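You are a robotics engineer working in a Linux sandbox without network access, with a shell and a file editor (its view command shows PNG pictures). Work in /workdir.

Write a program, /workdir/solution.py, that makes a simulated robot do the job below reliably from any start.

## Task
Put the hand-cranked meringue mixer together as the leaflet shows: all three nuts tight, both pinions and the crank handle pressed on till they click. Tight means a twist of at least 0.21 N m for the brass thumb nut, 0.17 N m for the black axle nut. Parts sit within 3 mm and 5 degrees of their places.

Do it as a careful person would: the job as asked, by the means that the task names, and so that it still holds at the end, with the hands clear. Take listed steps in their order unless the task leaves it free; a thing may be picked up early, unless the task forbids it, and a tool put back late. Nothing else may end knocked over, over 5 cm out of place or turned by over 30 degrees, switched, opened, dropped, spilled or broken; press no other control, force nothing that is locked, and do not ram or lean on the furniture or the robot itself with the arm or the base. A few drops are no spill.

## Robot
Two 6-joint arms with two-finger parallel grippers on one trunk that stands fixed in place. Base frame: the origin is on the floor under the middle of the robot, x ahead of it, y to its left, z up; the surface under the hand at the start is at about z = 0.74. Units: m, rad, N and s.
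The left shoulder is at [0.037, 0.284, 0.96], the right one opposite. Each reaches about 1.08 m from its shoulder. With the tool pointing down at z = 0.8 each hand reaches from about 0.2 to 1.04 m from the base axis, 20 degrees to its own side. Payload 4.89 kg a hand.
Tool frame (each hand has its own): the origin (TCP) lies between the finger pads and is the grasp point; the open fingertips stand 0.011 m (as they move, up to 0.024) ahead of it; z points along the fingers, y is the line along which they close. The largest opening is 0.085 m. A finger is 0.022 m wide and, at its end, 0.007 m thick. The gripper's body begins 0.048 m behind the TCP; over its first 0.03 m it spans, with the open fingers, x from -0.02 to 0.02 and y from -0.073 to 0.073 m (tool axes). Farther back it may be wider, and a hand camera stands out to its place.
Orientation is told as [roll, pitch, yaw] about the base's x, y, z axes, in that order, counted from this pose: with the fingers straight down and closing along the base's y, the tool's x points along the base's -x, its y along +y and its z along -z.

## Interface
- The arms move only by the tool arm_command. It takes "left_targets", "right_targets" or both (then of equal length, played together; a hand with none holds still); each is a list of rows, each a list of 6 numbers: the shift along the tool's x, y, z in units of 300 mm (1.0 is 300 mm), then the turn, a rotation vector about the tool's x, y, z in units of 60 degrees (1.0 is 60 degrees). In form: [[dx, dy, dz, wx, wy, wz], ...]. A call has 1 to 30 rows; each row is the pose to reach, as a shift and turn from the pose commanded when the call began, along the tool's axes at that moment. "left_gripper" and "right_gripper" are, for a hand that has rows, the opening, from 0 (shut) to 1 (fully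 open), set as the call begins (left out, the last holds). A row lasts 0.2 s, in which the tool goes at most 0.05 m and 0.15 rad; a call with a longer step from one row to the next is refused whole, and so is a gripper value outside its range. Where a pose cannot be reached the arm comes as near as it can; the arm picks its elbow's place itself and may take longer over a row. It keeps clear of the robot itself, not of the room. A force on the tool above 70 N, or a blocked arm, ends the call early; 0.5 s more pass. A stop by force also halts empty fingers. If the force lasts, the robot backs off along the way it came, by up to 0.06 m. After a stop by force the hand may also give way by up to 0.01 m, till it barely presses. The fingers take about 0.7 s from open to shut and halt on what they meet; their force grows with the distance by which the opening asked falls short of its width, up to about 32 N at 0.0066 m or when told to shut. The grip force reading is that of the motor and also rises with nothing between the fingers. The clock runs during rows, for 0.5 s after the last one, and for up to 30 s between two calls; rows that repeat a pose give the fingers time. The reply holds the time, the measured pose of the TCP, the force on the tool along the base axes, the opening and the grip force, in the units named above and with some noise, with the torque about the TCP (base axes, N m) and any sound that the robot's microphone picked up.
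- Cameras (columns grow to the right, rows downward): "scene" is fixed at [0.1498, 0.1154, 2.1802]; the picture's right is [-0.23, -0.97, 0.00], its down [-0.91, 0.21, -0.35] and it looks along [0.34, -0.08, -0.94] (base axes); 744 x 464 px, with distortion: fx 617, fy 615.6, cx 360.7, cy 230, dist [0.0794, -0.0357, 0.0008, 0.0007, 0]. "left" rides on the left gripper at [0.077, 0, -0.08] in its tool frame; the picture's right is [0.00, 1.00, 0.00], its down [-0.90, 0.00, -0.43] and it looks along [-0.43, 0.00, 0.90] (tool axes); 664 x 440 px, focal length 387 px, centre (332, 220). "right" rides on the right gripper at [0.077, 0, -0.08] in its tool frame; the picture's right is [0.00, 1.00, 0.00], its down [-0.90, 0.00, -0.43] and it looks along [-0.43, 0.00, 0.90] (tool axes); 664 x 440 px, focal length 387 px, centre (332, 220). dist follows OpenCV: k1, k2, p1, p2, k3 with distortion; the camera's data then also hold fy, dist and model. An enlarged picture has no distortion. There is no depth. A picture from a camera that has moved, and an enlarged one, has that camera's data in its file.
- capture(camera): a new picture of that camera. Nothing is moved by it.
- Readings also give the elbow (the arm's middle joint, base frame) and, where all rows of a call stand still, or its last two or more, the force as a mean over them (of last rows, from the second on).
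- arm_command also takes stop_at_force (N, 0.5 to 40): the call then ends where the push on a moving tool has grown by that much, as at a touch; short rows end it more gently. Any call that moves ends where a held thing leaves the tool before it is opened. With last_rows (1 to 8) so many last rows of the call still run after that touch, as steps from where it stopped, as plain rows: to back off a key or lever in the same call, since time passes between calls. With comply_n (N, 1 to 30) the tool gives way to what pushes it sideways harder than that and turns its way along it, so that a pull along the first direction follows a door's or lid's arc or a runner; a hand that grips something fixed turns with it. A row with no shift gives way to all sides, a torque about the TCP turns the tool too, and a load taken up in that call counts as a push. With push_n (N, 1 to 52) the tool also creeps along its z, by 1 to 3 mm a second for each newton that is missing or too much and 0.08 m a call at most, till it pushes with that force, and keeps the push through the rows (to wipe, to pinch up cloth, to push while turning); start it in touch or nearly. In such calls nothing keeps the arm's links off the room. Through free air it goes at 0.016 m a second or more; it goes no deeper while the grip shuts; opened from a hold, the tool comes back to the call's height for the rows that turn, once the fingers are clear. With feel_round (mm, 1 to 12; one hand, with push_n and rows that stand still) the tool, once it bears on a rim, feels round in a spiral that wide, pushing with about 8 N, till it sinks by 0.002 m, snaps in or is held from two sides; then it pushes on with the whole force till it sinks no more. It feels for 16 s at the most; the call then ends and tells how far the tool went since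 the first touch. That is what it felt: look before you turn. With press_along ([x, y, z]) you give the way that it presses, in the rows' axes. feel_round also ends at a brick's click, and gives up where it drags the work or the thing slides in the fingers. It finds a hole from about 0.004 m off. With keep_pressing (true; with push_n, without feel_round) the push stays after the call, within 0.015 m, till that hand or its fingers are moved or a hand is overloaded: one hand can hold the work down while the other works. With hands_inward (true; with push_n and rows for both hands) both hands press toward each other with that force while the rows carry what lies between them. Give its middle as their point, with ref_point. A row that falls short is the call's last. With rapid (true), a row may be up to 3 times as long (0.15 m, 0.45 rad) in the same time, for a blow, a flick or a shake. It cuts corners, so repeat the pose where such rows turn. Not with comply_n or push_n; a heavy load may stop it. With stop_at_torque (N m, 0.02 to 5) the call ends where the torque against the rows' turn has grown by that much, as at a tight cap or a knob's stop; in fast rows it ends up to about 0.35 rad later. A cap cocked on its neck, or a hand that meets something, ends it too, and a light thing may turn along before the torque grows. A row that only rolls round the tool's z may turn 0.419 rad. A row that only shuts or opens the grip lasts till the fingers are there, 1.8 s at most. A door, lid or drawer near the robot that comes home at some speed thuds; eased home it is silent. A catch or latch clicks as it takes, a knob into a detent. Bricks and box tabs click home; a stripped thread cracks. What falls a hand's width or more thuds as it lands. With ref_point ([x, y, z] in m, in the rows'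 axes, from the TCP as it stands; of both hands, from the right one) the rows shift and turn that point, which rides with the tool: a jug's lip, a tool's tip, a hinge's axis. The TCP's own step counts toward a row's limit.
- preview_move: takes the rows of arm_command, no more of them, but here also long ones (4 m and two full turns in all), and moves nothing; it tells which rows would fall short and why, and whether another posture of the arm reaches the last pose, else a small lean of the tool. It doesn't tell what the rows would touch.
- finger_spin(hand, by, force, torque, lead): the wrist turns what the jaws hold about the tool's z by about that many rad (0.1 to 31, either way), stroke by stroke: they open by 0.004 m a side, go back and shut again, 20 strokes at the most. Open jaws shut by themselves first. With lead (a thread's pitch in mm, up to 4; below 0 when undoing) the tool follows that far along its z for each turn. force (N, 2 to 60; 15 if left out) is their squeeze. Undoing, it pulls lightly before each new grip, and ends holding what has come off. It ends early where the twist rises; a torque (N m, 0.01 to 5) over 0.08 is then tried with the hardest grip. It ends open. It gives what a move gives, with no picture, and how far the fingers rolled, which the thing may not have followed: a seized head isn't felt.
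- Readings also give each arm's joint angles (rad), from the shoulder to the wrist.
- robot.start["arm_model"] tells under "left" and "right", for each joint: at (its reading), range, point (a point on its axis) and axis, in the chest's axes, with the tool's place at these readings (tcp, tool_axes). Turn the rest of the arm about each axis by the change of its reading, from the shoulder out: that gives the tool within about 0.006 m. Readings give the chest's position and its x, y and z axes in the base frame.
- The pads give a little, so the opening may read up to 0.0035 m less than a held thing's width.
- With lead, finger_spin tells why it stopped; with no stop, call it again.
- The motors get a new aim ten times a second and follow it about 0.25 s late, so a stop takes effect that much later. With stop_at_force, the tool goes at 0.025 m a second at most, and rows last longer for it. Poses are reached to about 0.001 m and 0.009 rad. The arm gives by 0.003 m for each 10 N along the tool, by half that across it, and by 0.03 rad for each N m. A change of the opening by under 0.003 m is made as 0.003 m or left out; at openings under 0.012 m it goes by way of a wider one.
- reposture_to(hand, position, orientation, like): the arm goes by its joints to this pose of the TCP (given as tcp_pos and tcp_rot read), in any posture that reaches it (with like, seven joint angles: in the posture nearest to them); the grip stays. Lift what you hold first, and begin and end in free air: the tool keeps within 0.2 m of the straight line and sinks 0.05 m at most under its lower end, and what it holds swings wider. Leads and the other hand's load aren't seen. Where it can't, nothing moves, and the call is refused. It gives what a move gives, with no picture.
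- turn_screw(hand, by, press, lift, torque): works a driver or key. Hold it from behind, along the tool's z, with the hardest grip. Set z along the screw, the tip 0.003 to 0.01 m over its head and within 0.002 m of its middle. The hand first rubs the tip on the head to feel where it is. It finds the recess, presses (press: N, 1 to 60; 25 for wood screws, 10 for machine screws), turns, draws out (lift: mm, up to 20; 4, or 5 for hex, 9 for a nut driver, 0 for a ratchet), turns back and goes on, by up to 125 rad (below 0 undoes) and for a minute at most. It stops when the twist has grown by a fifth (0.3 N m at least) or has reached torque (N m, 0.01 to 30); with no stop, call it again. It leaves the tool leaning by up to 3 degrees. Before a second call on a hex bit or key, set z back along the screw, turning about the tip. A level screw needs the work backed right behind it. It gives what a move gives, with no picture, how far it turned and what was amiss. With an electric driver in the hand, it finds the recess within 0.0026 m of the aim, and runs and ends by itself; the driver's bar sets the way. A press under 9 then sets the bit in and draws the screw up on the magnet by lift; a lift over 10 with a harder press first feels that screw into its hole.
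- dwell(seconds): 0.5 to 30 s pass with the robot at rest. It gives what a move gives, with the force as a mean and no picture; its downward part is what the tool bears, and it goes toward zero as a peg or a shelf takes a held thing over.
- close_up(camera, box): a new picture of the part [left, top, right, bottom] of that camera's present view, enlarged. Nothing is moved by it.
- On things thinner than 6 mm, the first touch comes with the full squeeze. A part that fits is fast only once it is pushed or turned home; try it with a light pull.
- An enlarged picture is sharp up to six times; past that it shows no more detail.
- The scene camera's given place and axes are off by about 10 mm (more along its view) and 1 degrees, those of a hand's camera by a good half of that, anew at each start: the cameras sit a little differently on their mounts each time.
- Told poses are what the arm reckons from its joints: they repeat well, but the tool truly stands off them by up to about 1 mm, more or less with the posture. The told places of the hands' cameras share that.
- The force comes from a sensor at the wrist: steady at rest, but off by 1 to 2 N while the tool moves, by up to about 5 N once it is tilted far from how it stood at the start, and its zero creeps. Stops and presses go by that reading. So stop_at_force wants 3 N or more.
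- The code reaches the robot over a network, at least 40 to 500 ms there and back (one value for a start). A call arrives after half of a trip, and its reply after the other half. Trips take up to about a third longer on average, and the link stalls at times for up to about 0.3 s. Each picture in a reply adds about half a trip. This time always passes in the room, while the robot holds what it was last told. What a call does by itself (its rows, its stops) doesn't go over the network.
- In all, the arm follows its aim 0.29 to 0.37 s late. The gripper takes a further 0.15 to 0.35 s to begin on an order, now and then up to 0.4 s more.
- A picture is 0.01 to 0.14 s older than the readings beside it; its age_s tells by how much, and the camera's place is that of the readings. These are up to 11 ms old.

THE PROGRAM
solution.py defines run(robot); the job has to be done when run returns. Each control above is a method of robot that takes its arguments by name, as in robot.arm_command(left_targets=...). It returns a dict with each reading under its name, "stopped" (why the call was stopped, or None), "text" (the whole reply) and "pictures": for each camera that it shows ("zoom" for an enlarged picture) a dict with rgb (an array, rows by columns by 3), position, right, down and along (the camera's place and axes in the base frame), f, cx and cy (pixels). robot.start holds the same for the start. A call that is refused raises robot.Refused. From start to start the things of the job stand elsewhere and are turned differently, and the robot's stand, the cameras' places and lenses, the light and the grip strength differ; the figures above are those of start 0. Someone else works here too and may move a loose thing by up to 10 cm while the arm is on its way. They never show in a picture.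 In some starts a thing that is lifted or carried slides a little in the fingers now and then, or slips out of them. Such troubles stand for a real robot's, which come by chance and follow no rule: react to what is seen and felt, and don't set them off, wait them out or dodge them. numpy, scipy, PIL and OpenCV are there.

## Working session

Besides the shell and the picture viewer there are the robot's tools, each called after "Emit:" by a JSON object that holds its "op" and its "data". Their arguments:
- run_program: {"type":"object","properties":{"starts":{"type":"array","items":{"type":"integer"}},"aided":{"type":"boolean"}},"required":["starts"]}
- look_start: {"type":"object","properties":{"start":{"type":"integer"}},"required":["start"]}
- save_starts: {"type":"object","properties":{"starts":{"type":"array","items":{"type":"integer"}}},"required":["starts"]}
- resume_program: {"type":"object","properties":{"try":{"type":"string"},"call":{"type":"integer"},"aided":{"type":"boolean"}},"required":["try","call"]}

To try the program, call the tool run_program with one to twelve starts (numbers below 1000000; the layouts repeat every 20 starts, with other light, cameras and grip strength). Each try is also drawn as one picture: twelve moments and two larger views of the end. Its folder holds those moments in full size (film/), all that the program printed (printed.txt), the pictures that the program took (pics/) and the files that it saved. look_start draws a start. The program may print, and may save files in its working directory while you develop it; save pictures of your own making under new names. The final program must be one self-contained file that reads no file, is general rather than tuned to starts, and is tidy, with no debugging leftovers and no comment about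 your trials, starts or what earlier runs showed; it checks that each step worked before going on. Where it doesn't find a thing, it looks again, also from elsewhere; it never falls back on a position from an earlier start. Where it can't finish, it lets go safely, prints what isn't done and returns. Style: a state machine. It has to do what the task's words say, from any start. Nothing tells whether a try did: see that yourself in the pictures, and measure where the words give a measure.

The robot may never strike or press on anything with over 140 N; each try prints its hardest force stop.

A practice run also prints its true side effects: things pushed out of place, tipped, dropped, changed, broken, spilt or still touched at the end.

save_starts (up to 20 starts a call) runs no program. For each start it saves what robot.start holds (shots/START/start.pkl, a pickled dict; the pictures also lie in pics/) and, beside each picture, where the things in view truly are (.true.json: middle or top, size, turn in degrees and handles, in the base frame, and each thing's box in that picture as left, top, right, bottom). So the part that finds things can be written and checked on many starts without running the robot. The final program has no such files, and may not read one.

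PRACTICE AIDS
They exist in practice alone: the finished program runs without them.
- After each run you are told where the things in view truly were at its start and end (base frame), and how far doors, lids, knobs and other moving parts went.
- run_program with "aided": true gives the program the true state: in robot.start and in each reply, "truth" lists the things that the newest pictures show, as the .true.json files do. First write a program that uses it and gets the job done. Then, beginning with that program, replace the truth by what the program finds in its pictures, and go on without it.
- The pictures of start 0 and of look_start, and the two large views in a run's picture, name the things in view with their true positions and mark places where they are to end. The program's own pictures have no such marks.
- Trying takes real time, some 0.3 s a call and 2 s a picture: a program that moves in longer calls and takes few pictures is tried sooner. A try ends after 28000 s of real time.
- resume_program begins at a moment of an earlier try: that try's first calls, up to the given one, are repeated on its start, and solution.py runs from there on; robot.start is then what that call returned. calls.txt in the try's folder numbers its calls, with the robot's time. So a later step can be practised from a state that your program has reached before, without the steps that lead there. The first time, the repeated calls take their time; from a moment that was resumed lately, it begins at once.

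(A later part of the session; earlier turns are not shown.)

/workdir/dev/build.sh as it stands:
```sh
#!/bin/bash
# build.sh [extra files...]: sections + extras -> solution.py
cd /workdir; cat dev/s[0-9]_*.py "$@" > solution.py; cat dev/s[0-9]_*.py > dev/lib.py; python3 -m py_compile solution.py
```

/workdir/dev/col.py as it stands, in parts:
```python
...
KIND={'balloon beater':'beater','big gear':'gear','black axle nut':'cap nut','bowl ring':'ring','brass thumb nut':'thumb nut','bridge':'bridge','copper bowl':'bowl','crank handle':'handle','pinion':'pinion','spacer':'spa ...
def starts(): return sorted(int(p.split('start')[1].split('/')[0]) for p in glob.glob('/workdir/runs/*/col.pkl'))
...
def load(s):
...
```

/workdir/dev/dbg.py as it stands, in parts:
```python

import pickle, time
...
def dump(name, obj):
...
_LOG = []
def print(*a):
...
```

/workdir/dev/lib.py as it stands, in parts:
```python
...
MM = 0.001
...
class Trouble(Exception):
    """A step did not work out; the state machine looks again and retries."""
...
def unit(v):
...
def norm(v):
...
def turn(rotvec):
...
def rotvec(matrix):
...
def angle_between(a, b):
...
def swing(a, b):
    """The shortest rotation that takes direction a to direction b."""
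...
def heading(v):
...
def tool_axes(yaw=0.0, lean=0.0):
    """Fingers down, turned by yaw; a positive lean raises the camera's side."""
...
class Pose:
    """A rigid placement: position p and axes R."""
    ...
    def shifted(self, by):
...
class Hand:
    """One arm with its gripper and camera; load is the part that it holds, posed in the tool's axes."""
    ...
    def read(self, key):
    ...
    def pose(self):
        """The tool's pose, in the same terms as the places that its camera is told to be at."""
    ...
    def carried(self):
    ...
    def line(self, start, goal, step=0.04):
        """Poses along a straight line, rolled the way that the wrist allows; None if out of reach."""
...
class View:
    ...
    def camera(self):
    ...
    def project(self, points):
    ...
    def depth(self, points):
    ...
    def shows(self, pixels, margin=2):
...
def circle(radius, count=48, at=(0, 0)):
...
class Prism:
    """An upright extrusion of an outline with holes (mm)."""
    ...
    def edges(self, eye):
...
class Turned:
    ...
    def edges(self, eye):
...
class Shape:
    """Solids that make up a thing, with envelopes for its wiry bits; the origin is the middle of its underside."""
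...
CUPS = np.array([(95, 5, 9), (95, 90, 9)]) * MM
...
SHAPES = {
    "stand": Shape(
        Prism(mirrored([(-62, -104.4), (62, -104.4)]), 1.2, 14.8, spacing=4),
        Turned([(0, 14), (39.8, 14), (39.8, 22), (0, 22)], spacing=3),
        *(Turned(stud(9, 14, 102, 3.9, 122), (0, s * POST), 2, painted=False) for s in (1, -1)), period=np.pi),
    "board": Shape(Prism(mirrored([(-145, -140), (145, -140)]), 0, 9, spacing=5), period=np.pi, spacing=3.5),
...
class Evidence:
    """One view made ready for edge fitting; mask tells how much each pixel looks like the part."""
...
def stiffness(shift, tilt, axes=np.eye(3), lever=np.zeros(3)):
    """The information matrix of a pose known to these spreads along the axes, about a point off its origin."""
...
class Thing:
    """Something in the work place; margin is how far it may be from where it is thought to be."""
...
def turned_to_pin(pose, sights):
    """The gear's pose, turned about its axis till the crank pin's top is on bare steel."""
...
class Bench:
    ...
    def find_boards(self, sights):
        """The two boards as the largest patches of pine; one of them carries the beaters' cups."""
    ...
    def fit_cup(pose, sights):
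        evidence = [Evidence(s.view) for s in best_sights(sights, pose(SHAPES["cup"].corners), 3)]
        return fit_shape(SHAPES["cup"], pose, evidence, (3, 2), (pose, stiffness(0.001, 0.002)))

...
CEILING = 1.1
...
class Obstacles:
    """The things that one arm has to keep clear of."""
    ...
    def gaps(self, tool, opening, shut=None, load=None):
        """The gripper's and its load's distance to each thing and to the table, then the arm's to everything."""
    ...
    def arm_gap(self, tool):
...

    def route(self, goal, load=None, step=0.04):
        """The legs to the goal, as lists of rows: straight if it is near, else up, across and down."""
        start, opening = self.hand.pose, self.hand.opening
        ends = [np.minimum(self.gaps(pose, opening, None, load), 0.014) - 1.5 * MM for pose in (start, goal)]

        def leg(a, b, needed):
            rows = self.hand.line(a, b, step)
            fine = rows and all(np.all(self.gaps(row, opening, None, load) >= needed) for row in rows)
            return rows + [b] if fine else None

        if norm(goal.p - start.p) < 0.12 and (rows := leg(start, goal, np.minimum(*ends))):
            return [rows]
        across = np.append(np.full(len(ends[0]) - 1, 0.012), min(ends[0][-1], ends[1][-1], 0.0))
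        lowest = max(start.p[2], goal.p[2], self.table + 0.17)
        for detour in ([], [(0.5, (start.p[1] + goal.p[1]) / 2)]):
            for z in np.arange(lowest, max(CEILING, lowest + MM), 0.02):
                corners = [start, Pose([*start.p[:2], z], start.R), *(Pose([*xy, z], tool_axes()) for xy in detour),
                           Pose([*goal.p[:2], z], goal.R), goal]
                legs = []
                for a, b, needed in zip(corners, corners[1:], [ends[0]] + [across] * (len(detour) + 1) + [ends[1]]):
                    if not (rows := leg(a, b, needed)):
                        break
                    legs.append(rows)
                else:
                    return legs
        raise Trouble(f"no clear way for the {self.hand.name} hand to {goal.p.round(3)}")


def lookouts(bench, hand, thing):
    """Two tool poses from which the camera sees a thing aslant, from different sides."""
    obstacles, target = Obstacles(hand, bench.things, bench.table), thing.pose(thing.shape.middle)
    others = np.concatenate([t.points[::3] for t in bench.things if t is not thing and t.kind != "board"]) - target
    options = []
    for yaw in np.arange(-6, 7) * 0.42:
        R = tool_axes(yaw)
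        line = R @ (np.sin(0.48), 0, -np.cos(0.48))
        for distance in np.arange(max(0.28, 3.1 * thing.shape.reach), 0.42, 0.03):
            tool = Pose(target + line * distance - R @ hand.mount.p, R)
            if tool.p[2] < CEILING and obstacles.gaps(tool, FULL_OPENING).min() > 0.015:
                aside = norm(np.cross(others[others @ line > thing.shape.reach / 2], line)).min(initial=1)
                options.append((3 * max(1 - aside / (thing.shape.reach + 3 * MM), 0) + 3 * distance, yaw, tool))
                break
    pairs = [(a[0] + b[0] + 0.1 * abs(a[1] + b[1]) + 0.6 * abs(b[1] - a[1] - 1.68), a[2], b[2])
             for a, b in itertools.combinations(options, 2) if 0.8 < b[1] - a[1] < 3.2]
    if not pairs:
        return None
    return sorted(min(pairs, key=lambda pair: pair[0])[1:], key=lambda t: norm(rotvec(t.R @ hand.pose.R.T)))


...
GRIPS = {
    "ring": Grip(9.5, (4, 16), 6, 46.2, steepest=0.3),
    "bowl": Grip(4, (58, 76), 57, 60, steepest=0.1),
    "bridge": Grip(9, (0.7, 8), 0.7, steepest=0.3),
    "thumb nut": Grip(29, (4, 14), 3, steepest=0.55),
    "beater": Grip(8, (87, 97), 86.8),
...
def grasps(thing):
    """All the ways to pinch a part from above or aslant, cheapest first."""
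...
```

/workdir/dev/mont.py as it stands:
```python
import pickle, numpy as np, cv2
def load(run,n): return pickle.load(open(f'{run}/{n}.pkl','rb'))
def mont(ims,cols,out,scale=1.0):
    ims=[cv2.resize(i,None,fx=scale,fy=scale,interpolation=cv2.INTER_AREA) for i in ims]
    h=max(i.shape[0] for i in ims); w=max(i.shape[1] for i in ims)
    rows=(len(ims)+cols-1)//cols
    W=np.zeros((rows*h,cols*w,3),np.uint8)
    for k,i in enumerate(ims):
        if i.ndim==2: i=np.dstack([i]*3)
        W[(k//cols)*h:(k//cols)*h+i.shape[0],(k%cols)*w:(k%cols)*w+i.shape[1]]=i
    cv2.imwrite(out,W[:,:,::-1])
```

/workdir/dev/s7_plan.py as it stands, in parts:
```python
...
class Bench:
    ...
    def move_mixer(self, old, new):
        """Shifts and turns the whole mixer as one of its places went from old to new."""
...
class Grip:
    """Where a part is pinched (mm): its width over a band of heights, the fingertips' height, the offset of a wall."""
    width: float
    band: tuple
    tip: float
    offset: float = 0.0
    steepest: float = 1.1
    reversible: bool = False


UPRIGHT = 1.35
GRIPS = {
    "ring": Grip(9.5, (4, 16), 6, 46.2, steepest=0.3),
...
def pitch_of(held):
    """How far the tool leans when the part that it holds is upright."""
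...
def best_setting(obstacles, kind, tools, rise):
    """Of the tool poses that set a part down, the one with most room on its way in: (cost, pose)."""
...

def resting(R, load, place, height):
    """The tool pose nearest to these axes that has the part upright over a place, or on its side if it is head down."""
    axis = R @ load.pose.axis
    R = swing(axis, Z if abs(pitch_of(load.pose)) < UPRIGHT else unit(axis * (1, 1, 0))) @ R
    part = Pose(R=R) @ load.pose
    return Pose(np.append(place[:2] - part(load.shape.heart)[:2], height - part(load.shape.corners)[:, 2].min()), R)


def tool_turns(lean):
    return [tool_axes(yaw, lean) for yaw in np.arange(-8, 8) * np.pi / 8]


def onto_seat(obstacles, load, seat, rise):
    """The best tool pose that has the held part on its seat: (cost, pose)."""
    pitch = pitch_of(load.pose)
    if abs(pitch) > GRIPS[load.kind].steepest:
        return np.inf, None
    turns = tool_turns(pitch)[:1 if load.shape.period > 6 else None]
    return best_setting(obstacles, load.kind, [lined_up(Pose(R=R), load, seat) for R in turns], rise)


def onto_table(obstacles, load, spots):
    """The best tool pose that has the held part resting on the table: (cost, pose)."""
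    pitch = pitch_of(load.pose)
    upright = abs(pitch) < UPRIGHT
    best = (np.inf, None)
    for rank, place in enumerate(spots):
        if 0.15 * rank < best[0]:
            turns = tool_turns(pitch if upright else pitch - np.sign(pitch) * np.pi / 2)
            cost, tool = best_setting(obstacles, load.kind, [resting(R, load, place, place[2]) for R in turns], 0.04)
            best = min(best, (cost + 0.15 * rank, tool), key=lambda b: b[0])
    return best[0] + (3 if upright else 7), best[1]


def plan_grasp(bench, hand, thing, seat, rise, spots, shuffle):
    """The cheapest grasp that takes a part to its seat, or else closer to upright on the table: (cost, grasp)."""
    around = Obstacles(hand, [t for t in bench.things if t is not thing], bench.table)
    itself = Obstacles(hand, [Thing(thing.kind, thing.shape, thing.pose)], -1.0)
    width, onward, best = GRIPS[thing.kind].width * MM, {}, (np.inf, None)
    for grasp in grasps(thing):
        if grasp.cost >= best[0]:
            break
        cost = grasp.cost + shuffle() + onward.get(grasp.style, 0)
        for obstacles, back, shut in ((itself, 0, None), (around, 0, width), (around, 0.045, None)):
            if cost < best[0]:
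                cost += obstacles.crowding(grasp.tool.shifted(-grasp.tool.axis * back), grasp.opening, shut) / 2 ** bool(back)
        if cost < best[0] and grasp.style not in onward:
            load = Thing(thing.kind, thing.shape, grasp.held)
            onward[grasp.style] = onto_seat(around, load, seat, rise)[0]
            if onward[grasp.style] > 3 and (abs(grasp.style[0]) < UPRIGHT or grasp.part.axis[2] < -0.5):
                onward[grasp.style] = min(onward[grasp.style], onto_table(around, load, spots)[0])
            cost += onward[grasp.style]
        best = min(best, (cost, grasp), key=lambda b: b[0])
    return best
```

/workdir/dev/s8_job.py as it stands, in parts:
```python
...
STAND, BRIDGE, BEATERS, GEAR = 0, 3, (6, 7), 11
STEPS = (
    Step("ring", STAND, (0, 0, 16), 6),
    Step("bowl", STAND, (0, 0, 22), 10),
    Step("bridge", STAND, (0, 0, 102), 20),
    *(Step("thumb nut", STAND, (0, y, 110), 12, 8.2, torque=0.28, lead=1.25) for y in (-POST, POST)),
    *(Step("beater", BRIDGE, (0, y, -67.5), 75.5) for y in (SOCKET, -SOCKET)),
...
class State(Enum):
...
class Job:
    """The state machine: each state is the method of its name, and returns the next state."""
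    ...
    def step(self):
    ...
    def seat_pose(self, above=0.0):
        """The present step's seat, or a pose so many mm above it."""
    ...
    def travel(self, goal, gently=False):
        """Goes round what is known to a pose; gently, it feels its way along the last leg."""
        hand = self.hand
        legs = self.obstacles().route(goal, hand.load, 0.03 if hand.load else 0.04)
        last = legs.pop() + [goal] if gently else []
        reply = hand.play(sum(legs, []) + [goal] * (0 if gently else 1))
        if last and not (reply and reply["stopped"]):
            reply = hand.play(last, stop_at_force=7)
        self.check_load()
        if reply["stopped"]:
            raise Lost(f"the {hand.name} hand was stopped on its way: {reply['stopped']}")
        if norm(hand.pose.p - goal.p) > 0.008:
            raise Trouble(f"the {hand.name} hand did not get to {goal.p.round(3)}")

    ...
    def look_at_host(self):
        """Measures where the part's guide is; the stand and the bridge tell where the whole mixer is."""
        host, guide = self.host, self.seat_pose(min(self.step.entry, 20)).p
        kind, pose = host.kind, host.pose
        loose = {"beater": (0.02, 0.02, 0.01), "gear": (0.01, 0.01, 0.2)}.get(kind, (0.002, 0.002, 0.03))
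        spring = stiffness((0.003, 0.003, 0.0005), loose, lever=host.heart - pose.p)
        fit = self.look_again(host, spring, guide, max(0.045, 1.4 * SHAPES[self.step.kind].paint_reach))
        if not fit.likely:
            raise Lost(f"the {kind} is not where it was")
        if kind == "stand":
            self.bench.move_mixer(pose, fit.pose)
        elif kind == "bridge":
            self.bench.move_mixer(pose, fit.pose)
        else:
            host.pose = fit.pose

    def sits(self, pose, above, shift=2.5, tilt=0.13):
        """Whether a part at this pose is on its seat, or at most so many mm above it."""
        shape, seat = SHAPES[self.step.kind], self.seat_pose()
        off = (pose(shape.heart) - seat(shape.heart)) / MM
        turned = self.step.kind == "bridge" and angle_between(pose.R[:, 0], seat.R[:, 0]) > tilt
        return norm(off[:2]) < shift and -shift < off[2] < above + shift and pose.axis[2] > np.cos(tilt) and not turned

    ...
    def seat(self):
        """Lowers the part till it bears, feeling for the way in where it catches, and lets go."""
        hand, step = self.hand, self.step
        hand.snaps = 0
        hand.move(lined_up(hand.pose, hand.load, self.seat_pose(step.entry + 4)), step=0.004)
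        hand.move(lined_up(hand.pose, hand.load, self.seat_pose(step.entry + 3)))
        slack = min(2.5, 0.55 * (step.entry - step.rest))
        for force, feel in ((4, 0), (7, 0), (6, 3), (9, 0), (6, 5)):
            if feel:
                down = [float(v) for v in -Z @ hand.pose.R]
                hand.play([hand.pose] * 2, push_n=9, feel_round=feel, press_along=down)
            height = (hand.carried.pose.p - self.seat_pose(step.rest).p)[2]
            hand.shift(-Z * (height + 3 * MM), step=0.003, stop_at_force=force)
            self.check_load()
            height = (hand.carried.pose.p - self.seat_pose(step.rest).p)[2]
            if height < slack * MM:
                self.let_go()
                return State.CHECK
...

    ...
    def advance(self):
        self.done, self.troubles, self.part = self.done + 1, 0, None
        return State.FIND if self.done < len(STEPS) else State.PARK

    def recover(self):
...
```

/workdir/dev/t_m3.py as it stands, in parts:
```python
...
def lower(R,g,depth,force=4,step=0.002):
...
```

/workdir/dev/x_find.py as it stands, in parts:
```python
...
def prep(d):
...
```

```bash
cd /workdir/dev; cat > a.py <<'E'
from col import *
ims=[]
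for s,kind in ((35,'pinion'),(37,'pinion'),(32,'spacer'),(25,'spacer'),(27,'spacer'),(24,'pinion')):
    d=load(s)
    st=[t for t in d['truth'] if t['name']=='beater stand'][0]; print(s,'stand',st['centre'],st['yaw'],[t['centre'] for t in d['truth'] if t['name']=='drying board'])
    T=[t for t in d['truth'] if KIND.get(t['name'])==kind]
    for t in T: print('   ',t['centre'],t['yaw'],t['tilt'],t['foot_top_z'])
    t=min(T,key=lambda t:norm(np.array(t['centre'])-st['centre'])); c=np.array(t['centre'])
    V=sorted([v for h in d['V'] for v in d['V'][h] if v.shows(v.project(c),45)],key=lambda v:v.depth(c)*(2-abs(unit(c-v.camera.p)[2])))[:2]
    row=[]
    for v in V:
        u,w=v.project(c).astype(int); row.append(cv2.resize(np.clip(v.rgb[w-45:w+45,u-45:u+45][::-1,::-1]*1.3,0,255).astype(np.uint8),(300,300),interpolation=cv2.INTER_CUBIC))
    ims.append(np.hstack(row))
cv2.imwrite('/workdir/v/a.png',np.vstack([np.hstack(ims[i:i+2]) for i in (0,2,4)])[...,::-1])
E
python3 a.py
```

```text
35 stand [0.607, -0.063, 0.801] -92.0 [[0.67, -0.35, 0.761], [0.663, 0.222, 0.749]]
    [0.764, -0.311, 0.755] -15.0 0 [0.749, 0.762]
    [0.64, -0.195, 0.751] 0.0 90 [0.736, 0.767]
37 stand [0.558, 0.094, 0.801] -89.0 [[0.613, 0.367, 0.749], [0.606, -0.212, 0.761]]
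    [0.524, -0.048, 0.751] -6.0 90 [0.737, 0.765]
    [0.494, -0.111, 0.755] 68.0 0 [0.749, 0.762]
32 stand [0.559, -0.021, 0.801] -88.0 [[0.62, 0.26, 0.749], [0.62, -0.3, 0.761]]
    [0.555, -0.14, 0.75] 0.0 90 [0.736, 0.764]
25 stand [0.632, -0.014, 0.801] -86.0 [[0.66, 0.268, 0.749], [0.67, -0.3, 0.761]]
    [0.679, -0.141, 0.75] -2.0 90 [0.736, 0.764]
27 stand [0.605, -0.02, 0.801] -90.0 [[0.67, -0.3, 0.761], [0.665, 0.287, 0.749]]
    [0.727, -0.149, 0.746] 112.0 0 [0.74, 0.753]
24 stand [0.557, -0.015, 0.801] -89.0 [[0.62, 0.26, 0.749], [0.6, -0.306, 0.761]]
    [0.664, -0.283, 0.755] 111.0 0 [0.749, 0.762]
    [0.703, -0.259, 0.755] -180.0 0 [0.749, 0.762]
```

View /workdir/v/a.png

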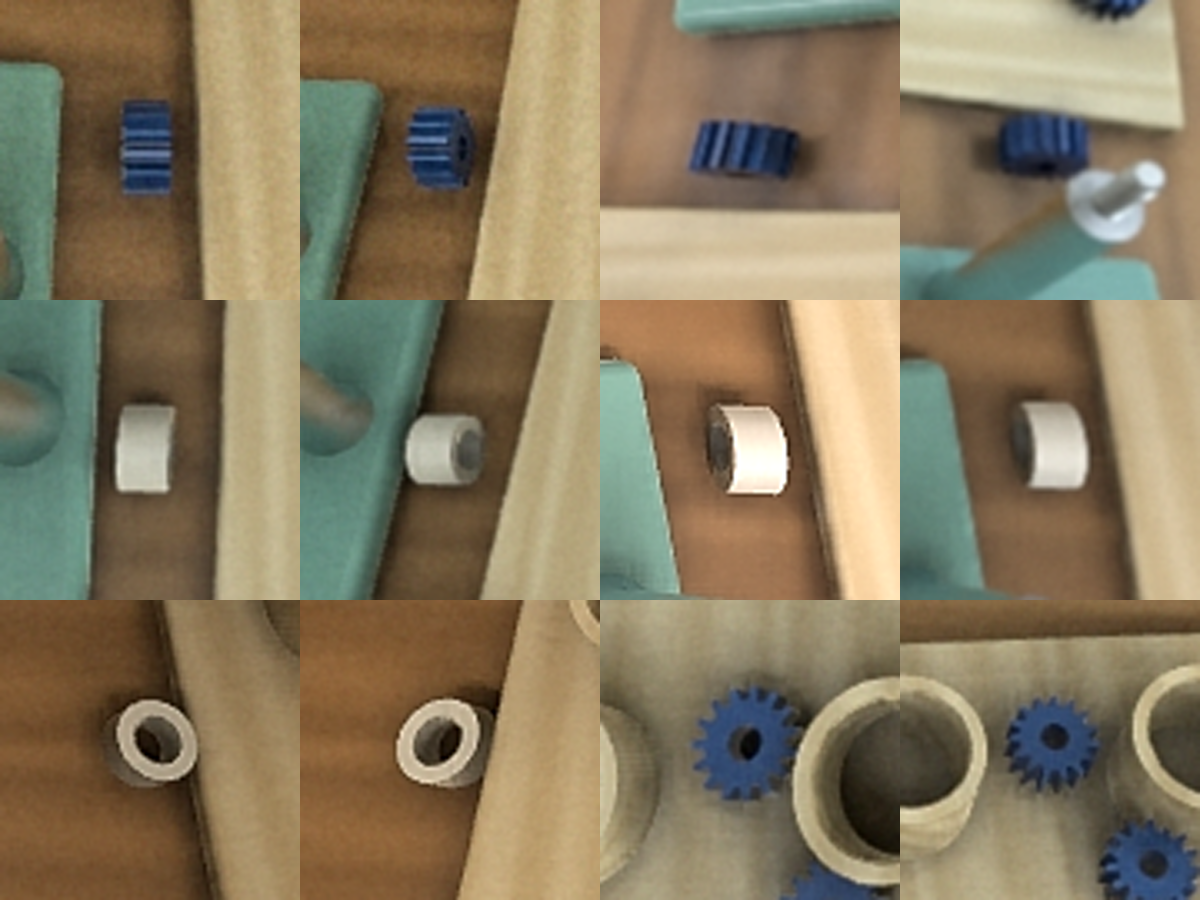

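```bash
cd /workdir/dev; python3 - <<'E'
p='s7_plan.py'; s=open(p).read()
old=s[s.index("    def route(self, goal"):s.index("\n\ndef lookouts(")]
new='''    def overhead(self, pose, height):
        """A pose within reach over this one; if need be, upright and nearer to the robot."""
        upright, home = swing(pose.axis, -Z) @ pose.R, unit((self.hand.linkage.base - pose.p) * (1, 1, 0))
        options = [Pose([*pose.p[:2], height] + home * pull, R)
                   for pull, R in ((0, pose.R), (0, upright), (0.06, upright), (0.12, upright))]
        return next((option for option in options if self.arm_gap(option) > 0.005), options[0])

    def route(self, goal, load=None, step=0.04):
        """The legs to the goal, as lists of rows: straight if it is near, else up, across and down."""
        start, opening = self.hand.pose, self.hand.opening
        ends = [np.minimum(self.gaps(pose, opening, None, load), 0.014) - 2.5 * MM for pose in (start, goal)]

        def legs(corners, needs):
            found = []
            for a, b, needed in zip(corners, corners[1:], needs):
                rows = self.hand.line(a, b, step)
                if not rows or any(np.any(self.gaps(row, opening, None, load) < needed) for row in rows):
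                    return None
                found += [rows + [b]] * bool(norm(a.p - b.p) > 0.1 * MM or len(rows) > 1 or b is goal and not found)
            return found

        if norm(goal.p - start.p) < 0.12 and (found := legs([start, goal], [np.minimum(*ends)])):
            return found
        across = np.append(np.full(len(ends[0]) - 1, 0.012), min(ends[0][-1], ends[1][-1], 0.0))
        lowest = max(start.p[2], goal.p[2], self.table + 0.17)
        for detour in ([], [(0.5, (start.p[1] + goal.p[1]) / 2)]):
            for z in np.arange(lowest, max(CEILING, lowest + MM), 0.02):
                near = [pose.shifted(Z * min(0.05, z - pose.p[2])) for pose in (start, goal)]
                near = [raised if self.arm_gap(raised) > 0 else pose for raised, pose in zip(near, (start, goal))]
                high = [self.overhead(start, z), *(Pose([*xy, z], tool_axes()) for xy in detour), self.overhead(goal, z)]
                needs = [ends[0]] * 2 + [across] * (len(high) - 1) + [ends[1]] * 2
                if found := legs([start, near[0], *high, near[1], goal], needs):
                    return found
        raise Trouble(f"no clear way for the {self.hand.name} hand to {goal.p.round(3)}")
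'''
s=s.replace(old,new)
s=s.replace('''evidence, (3, 2), (pose, stiffness(0.001, 0.002)))''','''evidence, (4, 3, 2), (pose, stiffness((0.003, 0.003, 0.0005), 0.002)))''')
open(p,'w').write(s)
E
./build.sh; cat > a.py <<'E'
from x_find import *
from multiprocessing import Pool
def one(s):
    d=load(s); prep(d); P=pickle.load(open(f'/tmp/bench{s}.pkl','rb')); B=P[0]; B.find_boards(d['S']); pickle.dump(P,open(f'/tmp/bench{s}.pkl','wb'))
    c=[t for t in d['truth'] if t['name']=='drying board' and t['centre'][1]<0][0]; R=turn(Z*np.radians(c['yaw']+90))
    cups=[np.array(c['centre'])+R@q for q in CUPS]
    return s,[float(round(1000*min(norm((b.pose.p-t['centre'])[:2]) for b in B.fittings if b.kind=='board'),1)) for t in d['truth'] if t['name']=='drying board'],[float(round(1000*min(norm((b.pose.p-q)[:2]) for b in B.fittings if b.kind=='cup'),1)) for q in cups]
cv2.setNumThreads(1)
print(Pool(2).map(one,starts()))
E
python3 a.py; cat > b.py <<'E'
from x_plan import *
import lib, collections
def dbg(bench, hand, thing, seat, rise, spots, shuffle):
    r=orig(bench,hand,thing,seat,rise,spots,shuffle)
    if r[0]==np.inf:
        others=[t for t in bench.things if t is not thing]; names=[t.kind for t in others]+['table','arm']
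        around=Obstacles(hand,others,bench.table); itself=Obstacles(hand,[Thing(thing.kind,thing.shape,thing.pose)],-1.)
        C=collections.Counter(); ok=[]
        for g in grasps(thing):
            a=itself.gaps(g.tool,g.opening); b=around.gaps(g.tool,g.opening,GRIPS[thing.kind].width*MM); c=around.gaps(g.tool.shifted(-g.tool.axis*.045),g.opening)
            if a.min()<.0003: C['self' if a[0]<.0003 else 'arm']+=1
            elif b.min()<.0003: C[names[b.argmin()]]+=1
            elif c.min()<.0003: C['hover '+names[c.argmin()]]+=1
            else: ok.append((round(np.degrees(g.style[0])),round(g.style[1]*1000,1),round(g.style[2]*1000,1)))
        print(hand.name,thing.kind,thing.heart,thing.pose.axis,dict(C),sorted(set(ok))[:12],len(spots))
    return r
orig=lib.plan_grasp; lib.plan_grasp=dbg
print('\n'.join(Pool(2).map(one,[int(a) for a in sys.argv[1:]])))
E
timeout 500 python3 b.py 35 37
```

```text
[(20, [0.9, 1.6], [0.7, 0.4]), (21, [2.0, 0.5], [1.6, 1.1]), (22, [1.3, 2.2], [1.0, 0.6]), (23, [1.0, 0.8], [0.8, 0.9]), (24, [1.1, 2.2], [1.6, 1.8]), (25, [0.8, 1.5], [0.4, 0.9]), (26, [2.2, 2.1], [0.5, 1.5]), (27, [0.0, 2.4], [0.9, 0.9]), (29, [1.0, 1.8], [0.9, 1.1]), (30, [1.6, 1.0], [1.4, 1.4]), (32, [1.1, 1.0], [0.9, 0.8]), (33, [1.3, 1.7], [0.5, 0.3]), (34, [1.8, 2.3], [1.6, 0.6]), (35, [2.0, 1.5], [0.7, 0.6]), (36, [1.0, 1.4], [1.0, 0.5]), (37, [0.5, 0.5], [0.6, 0.3])]
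left pinion [ 0.7642 -0.3105  0.7544] [-0.0462  0.0176  0.9988] {'arm': 6656, 'cup': 16} [] 5
right pinion [ 0.6404 -0.195   0.7495] [-0.0176 -0.9986  0.0507] {'board': 697, 'table': 339, 'arm': 688, 'bridge': 308, 'thumb nut': 210, 'stand': 104, 'beater': 6, 'bowl': 12} [(-126, np.float64(7.5), 3.0), (-117, np.float64(7.5), 3.0), (-117, np.float64(7.5), np.float64(5.5)), (-108, np.float64(5.8), 3.0), (-108, np.float64(5.8), np.float64(5.5)), (-108, np.float64(7.5), 3.0), (-108, np.float64(7.5), np.float64(5.5)), (-99, np.float64(7.5), 3.0), (-99, np.float64(7.5), np.float64(5.5)), (-99, np.float64(9.2), 3.0), (-99, np.float64(9.2), np.float64(5.5)), (-99, np.float64(11.0), 3.0)] 5
left pinion [ 0.6404 -0.195   0.7495] [-0.0176 -0.9986  0.0507] {'arm': 1556, 'board': 153, 'bridge': 308, 'table': 35, 'thumb nut': 210, 'stand': 104, 'beater': 6, 'bowl': 12} [(-108, np.float64(5.8), 3.0), (-108, np.float64(5.8), np.float64(5.5)), (-108, np.float64(7.5), 3.0), (-108, np.float64(7.5), np.float64(5.5)), (-99, np.float64(7.5), 3.0), (-99, np.float64(7.5), np.float64(5.5)), (-99, np.float64(9.2), 3.0), (-99, np.float64(9.2), np.float64(5.5)), (-99, np.float64(11.0), 3.0), (-99, np.float64(11.0), np.float64(5.5)), (-99, np.float64(13.5), 3.0), (-99, np.float64(13.5), np.float64(5.5))] 5
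left cap nut [ 0.6394 -0.4964  0.7536] [-0.5179  0.4132  0.7491] {'arm': 1696} [] 5
left handle [ 0.7866 -0.476   0.7581] [0.9479 0.3061 0.0878] {'arm': 1272} [] 5
right pinion [ 0.5237 -0.0487  0.7501] [0.1462 0.9845 0.0965] {'arm': 364, 'stand': 128, 'bridge': 393, 'table': 716, 'spacer': 56, 'board': 360, 'thumb nut': 211, 'beater': 54, 'bowl': 36} [(-126, np.float64(7.5), 3.0), (-117, np.float64(5.8), 3.0), (-117, np.float64(7.5), 3.0), (-117, np.float64(7.5), np.float64(5.5)), (-108, np.float64(5.8), 3.0), (-108, np.float64(5.8), np.float64(5.5)), (-108, np.float64(7.5), 3.0), (-108, np.float64(7.5), np.float64(5.5)), (-99, np.float64(7.5), 3.0), (-99, np.float64(7.5), np.float64(5.5)), (-99, np.float64(9.2), 3.0), (-99, np.float64(9.2), np.float64(5.5))] 5
left pinion [ 0.5237 -0.0487  0.7501] [0.1462 0.9845 0.0965] {'arm': 900, 'stand': 128, 'bridge': 393, 'table': 419, 'thumb nut': 211, 'board': 181, 'hover arm': 16, 'beater': 54, 'bowl': 36} [(-108, np.float64(5.8), 3.0), (-108, np.float64(5.8), np.float64(5.5)), (-108, np.float64(7.5), 3.0), (-108, np.float64(7.5), np.float64(5.5)), (-99, np.float64(7.5), 3.0), (-99, np.float64(7.5), np.float64(5.5)), (-99, np.float64(9.2), 3.0), (-99, np.float64(9.2), np.float64(5.5)), (-99, np.float64(11.0), 3.0), (-99, np.float64(11.0), np.float64(5.5)), (-99, np.float64(13.5), 3.0), (-99, np.float64(13.5), np.float64(5.5))] 5
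35: | pinion 110s | pinion NOGRASP tilt 87 176s | cap nut r pitch 27 lean 17 gap 2.1 31s | handle r pitch 63 lean 22 gap 4.5 [352s]
37: | pinion NOGRASP tilt 84 149s | cap nut r pitch 27 lean 3 gap 1.0 | handle r pitch 63 lean 17 gap 6.4 [186s]
```

```bash
cd /workdir/dev; python3 - <<'E'
p='s7_plan.py'; s=open(p).read()
old=s[s.index("def resting(R"):s.index("def tool_turns(")]
s=s.replace(old,'''def resting(R, load, place, height):
    """The tool pose nearest to these axes that has the part over a place, upright or on its side."""
    axis = R @ load.pose.axis
    R = swing(axis, Z if axis[2] > 0.7 else unit(axis * (1, 1, 0))) @ R
    part = Pose(R=R) @ load.pose
    return Pose(np.append(place[:2] - part(load.shape.heart)[:2], height - part(load.shape.corners)[:, 2].min()), R)


''')
old=s[s.index("def onto_table("):s.index("def plan_grasp(")]
s=s.replace(old,'''def onto_table(obstacles, load, spots):
    """The best tool pose that has the held part on the table, upright if it can be, else on its side: (cost, pose)."""
    pitch, best = pitch_of(load.pose), (np.inf, None)
    for lean, extra in ((pitch, 3), (pitch - np.sign(pitch) * np.pi / 2, 7)):
        for rank, place in enumerate(spots):
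            if abs(lean) < STEEPEST and extra + 0.15 * rank < best[0]:
                tools = [resting(R, load, place, place[2]) for R in tool_turns(lean)]
                cost, tool = best_setting(obstacles, load.kind, tools, 0.04)
                best = min(best, (cost + extra + 0.15 * rank, tool), key=lambda b: b[0])
    return best


''')
s=s.replace("UPRIGHT = 1.35\n","STEEPEST = 1.3\n")
s=s.replace("            if onward[grasp.style] > 3 and (abs(grasp.style[0]) < UPRIGHT or grasp.part.axis[2] < -0.5):","            if onward[grasp.style] > 3 and cost + 3 < best[0]:")
s=s.replace("    if abs(pitch) > GRIPS[load.kind].steepest:\n        return np.inf, None","    if abs(pitch) > GRIPS[load.kind].steepest or pitch < -0.55:\n        return np.inf, None")
s=s.replace('''    steepest: float = 1.1
''','''    steepest: float = 1.2
''')
open(p,'w').write(s)

p='s8_job.py'; s=open(p).read()
s=s.replace('''        if kind == "stand":
            self.bench.move_mixer(pose, fit.pose)
        elif kind == "bridge":
            self.bench.move_mixer(pose, fit.pose)
''','''        if kind in ("stand", "bridge"):
            self.bench.move_mixer(pose, fit.pose)
''')
s=s.replace('''        self.done, self.troubles, self.part = self.done + 1, 0, None
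        return State.FIND if self.done < len(STEPS) else State.PARK
''','''        if self.step.kind == "cap nut":
            self.look_at_crank()
        self.done, self.troubles, self.part = self.done + 1, 0, None
        return State.FIND if self.done < len(STEPS) else State.PARK
''')
s=s.replace('''    def sits(self, pose''','''    def look_at_crank(self):
        """Finds the crank pin, which may have gone round with the gear."""
        gear = self.bench.mixer[GEAR]
        sight = self.sight(gear.heart, 0.05)
        screens = self.screens([sight], gear.heart, 0.06, gear)
        spring = stiffness(0.001, (0.01, 0.01, 0.1))
        fits = [refit("gear", pose, sight, screens, spring) for pose in (gear.pose, turned_to_pin(gear.pose, [sight]))]
        gear.pose = max(fits, key=lambda fit: fit.support).pose

    def sits(self, pose''')
open(p,'w').write(s)
E
cat > trace.py <<'E'


# ======================================================= dev trace
import builtins, os, traceback
_N = [0]
def _f(v): return np.round(np.asarray(v) * 1000, 1).tolist()
def _overlay(tag, view, kind, pose, screens=()):
    _N[0] += 1
    im = np.clip(view.rgb * 1.3, 0, 255).astype(np.uint8).copy()
    e = Evidence(view, None, screens).edges(SHAPES[kind], pose)
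    for q, o in zip(view.project(pose(e[0])), e[3]):
        cv2.circle(im, (int(round(q[0] * 16)), int(round(q[1] * 16))), 18, (0, 255, 0) if o else (255, 0, 255), -1, cv2.LINE_AA, 4)
    name = f'o{_N[0]:03d}_{tag}_{kind.replace(" ", "")}'
    cv2.imwrite(name + '.jpg', im[::-1, ::-1, ::-1], [cv2.IMWRITE_JPEG_QUALITY, 80])
    return name
def _pk(view): return dict(rgb=cv2.imencode('.png', view.rgb)[1], f=view.f, centre=view.centre, tool=(view.tool.p, view.tool.R), mount=(view.mount.p, view.mount.R), opening=view.opening)
def _ts(things): return [(t.kind, t.pose.p, t.pose.R) for t in things]
def _delta(kind, a, b): return f'd={_f(b(SHAPES[kind].heart) - a(SHAPES[kind].heart))} r={np.degrees(rotvec(b.R @ a.R.T)).round(1).tolist()}'
_JOB = []
_refit = refit
def refit(kind, pose, sight, screens, spring):
    fit = _refit(kind, pose, sight, screens, spring)
    n = _overlay('ref', sight.view, kind, fit.pose, screens)
    dump(n, dict(kind=kind, pose=(pose.p, pose.R), fit=(fit.pose.p, fit.pose.R), views=[_pk(sight.view)], screens=_ts(screens), spring=spring, tone=_JOB[0].hand.tone))
    print(f'    {n} s={fit.support:.2f} c={fit.colour:.2f} n={fit.count} {_delta(kind, pose, fit.pose)}')
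    return fit
_inhand = fit_in_hand
def fit_in_hand(kind, pose, sight):
    fit = _inhand(kind, pose, sight); t = sight.view.tool.inv
    n = _overlay('hand', sight.view, kind, fit.pose)
    dump(n, dict(kind=kind, pose=(pose.p, pose.R), fit=(fit.pose.p, fit.pose.R), views=[_pk(sight.view)], screens=[], tone=_JOB[0].hand.tone))
    print(f'    {n} s={fit.support:.2f} c={fit.colour:.2f} n={fit.count} {_delta(kind, t @ pose, t @ fit.pose)} heart={_f((t @ fit.pose)(SHAPES[kind].heart))} pitch={np.degrees(pitch_of(t @ fit.pose)):.1f} o={sight.view.opening}')
    return fit
_recognise = recognise
def recognise(kind, guess, sights, screens=(), polish=2):
    fit = _recognise(kind, guess, sights, screens, polish)
    if polish == 2:
        n = [_overlay('find', s.view, kind, fit.pose if fit else guess, screens) for s in sights][0]
        dump(n, dict(kind=kind, pose=(guess.p, guess.R), fit=fit and (fit.pose.p, fit.pose.R), views=[_pk(s.view) for s in sights], screens=_ts(screens), tone=_JOB[0].hand.tone))
        print(f'    {n} ' + (f's={fit.support:.2f} c={fit.colour:.2f} n={fit.count} at={_f(fit.pose(SHAPES[kind].middle))} tilt={np.degrees(angle_between(fit.pose.axis, Z)):.0f} {_delta(kind, guess, fit.pose).split(" r=")[0]}' if fit else 'None'))
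    return fit
_call = Hand.call
_CALLS = [0]
def _traced_call(self, control, **a):
    _CALLS[0] += 1
    r = _call(self, control, **a)
    extra = [l for l in r['text'].split('\n') if l.startswith(('heard', 'fingers rolled', 'strokes', 'felt', 'feel'))]
    opts = {k: v for k, v in a.items() if k in ('stop_at_force', 'push_n', 'feel_round')}
    if r.get('stopped') or extra or 'push_n' in a or a.get('stop_at_force', 7) != 7:
        print(f"    #{_CALLS[0]} {control} {opts} p={_f(self.pose.p)} F={self.read('contact_force').tolist()} o={self.opening} {(r.get('stopped') or '')[:70]} {extra or ''}" + (f" load={_f(self.carried.pose.p - _JOB[0].seat_pose(_JOB[0].step.rest).p)}" if self.load and _JOB[0].bench.mixer else ''))
        if 'feel_round' in a: print('      ', [l for l in r['text'].split('\n') if not l.startswith(('left', 'right', 'chest', 'clock'))])
    return r
Hand.call = _traced_call
_TROUBLES = []
def _wrap(name):
    inner = getattr(Job, name)
    def outer(self):
        _JOB[:] = [self]; t0 = time.process_time()
        print(f"[{self.hand.readings['clock']:.0f}s #{_CALLS[0]}] {name.upper()} {STEPS[min(self.done, 13)].kind} ({self.done}) {self.hand.name}")
        if name == 'find':
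            dump(f'state{_CALLS[0]:04d}', _state(self))
        try:
            out = inner(self)
        except Trouble as t:
            print('  !!', type(t).__name__, t); _TROUBLES.append(f'{self.done}:{name}: {str(t)[:60]}'); raise
        if name == 'survey':
            print('    table', self.bench.table, 'stand', _f(self.bench.mixer[0].pose.p), round(np.degrees(heading(self.bench.mixer[0].pose.R[:, 0])), 1), [(t.kind, _f(t.heart)[:2]) for t in self.bench.loose])
        if name == 'find' and out is State.PICK:
            g = self.grasp; print(f'    grasp {self.hand.name} pitch={np.degrees(g.style[0]):.0f} lean={np.degrees(angle_between(g.tool.axis, -Z)):.0f} yaw={np.degrees(heading(np.cross(g.tool.R[:, 1], Z))):.0f} h={_f(g.style[1:3])} o={g.opening} cpu={time.process_time() - t0:.0f}')
        return out
    setattr(Job, name, outer)
def _state(J):
    B = J.bench; L = B.leaflet
    return dict(done=J.done, hand=J.hand.name, table=B.table, bare=B.bare, leaflet=(L.shape.solids[0].loop, L.shape.height, L.pose.p, L.pose.R),
                groups={g: [(t.kind, t.pose.p, t.pose.R, t.margin) for t in getattr(B, g)] for g in ('fittings', 'mixer', 'loose')},
                hands=[(h.mount.p, h.mount.R, h.bias, h.tone) for h in J.hands])
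def _restore(J, d):
    B = J.bench; J.done, J.surveys, B.table, B.bare = d['done'], 1, d['table'], d['bare']
    loop, h, p, R = d['leaflet']; B.leaflet = Thing('leaflet', Shape(Prism(loop / MM, 0, h / MM, spacing=8), spacing=8), Pose(p, R))
    for g, L in d['groups'].items(): setattr(B, g, [Thing(k, SHAPES[k], Pose(p, R), m) for k, p, R, m in L])
    for hand, (p, R, bias, tone) in zip(J.hands, d['hands']):
        hand.mount, hand.bias, hand.tone = Pose(p, R), bias, tone
        if hand.name == d['hand']: J.hand = hand
for _s in State:
    if _s is not State.END: _wrap(_s.name.lower())
def run(robot):
    t0 = time.time(); J = Job(robot)
    try:
        J.run()
    except Exception:
        builtins.print(traceback.format_exc()[-900:])
    builtins.print(f'done {J.done}/14 real {time.time() - t0:.0f}s cpu {time.process_time():.0f}s', _TROUBLES[:8], len(_TROUBLES))
E
./build.sh dev/dbg.py dev/trace.py; timeout 550 python3 x_plan.py 35 37 22 23
```

```text
35: | pinion 27s | pinion r pitch 99 lean 6 gap 3.9 ->table NOROUTE(table) r pitch 63 lean 27 gap 3.4 114s | cap nut r pitch 27 lean 17 gap 2.1 | handle r pitch 63 lean 22 gap 4.5 [177s]
37: | pinion r pitch -99 lean 15 gap 5.6 ->table l pitch 63 lean 27 gap 3.5 124s | cap nut r pitch 27 lean 3 gap 1.0 | handle r pitch 63 lean 17 gap 6.4 [156s]
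22: | beater r pitch 63 lean 26 gap 12.1 | cap nut r pitch -18 lean 14 gap 1.7 | handle r pitch 63 lean 19 gap 4.1 [42s]
23: | handle r pitch 63 lean 20 gap 5.5 [41s]
```

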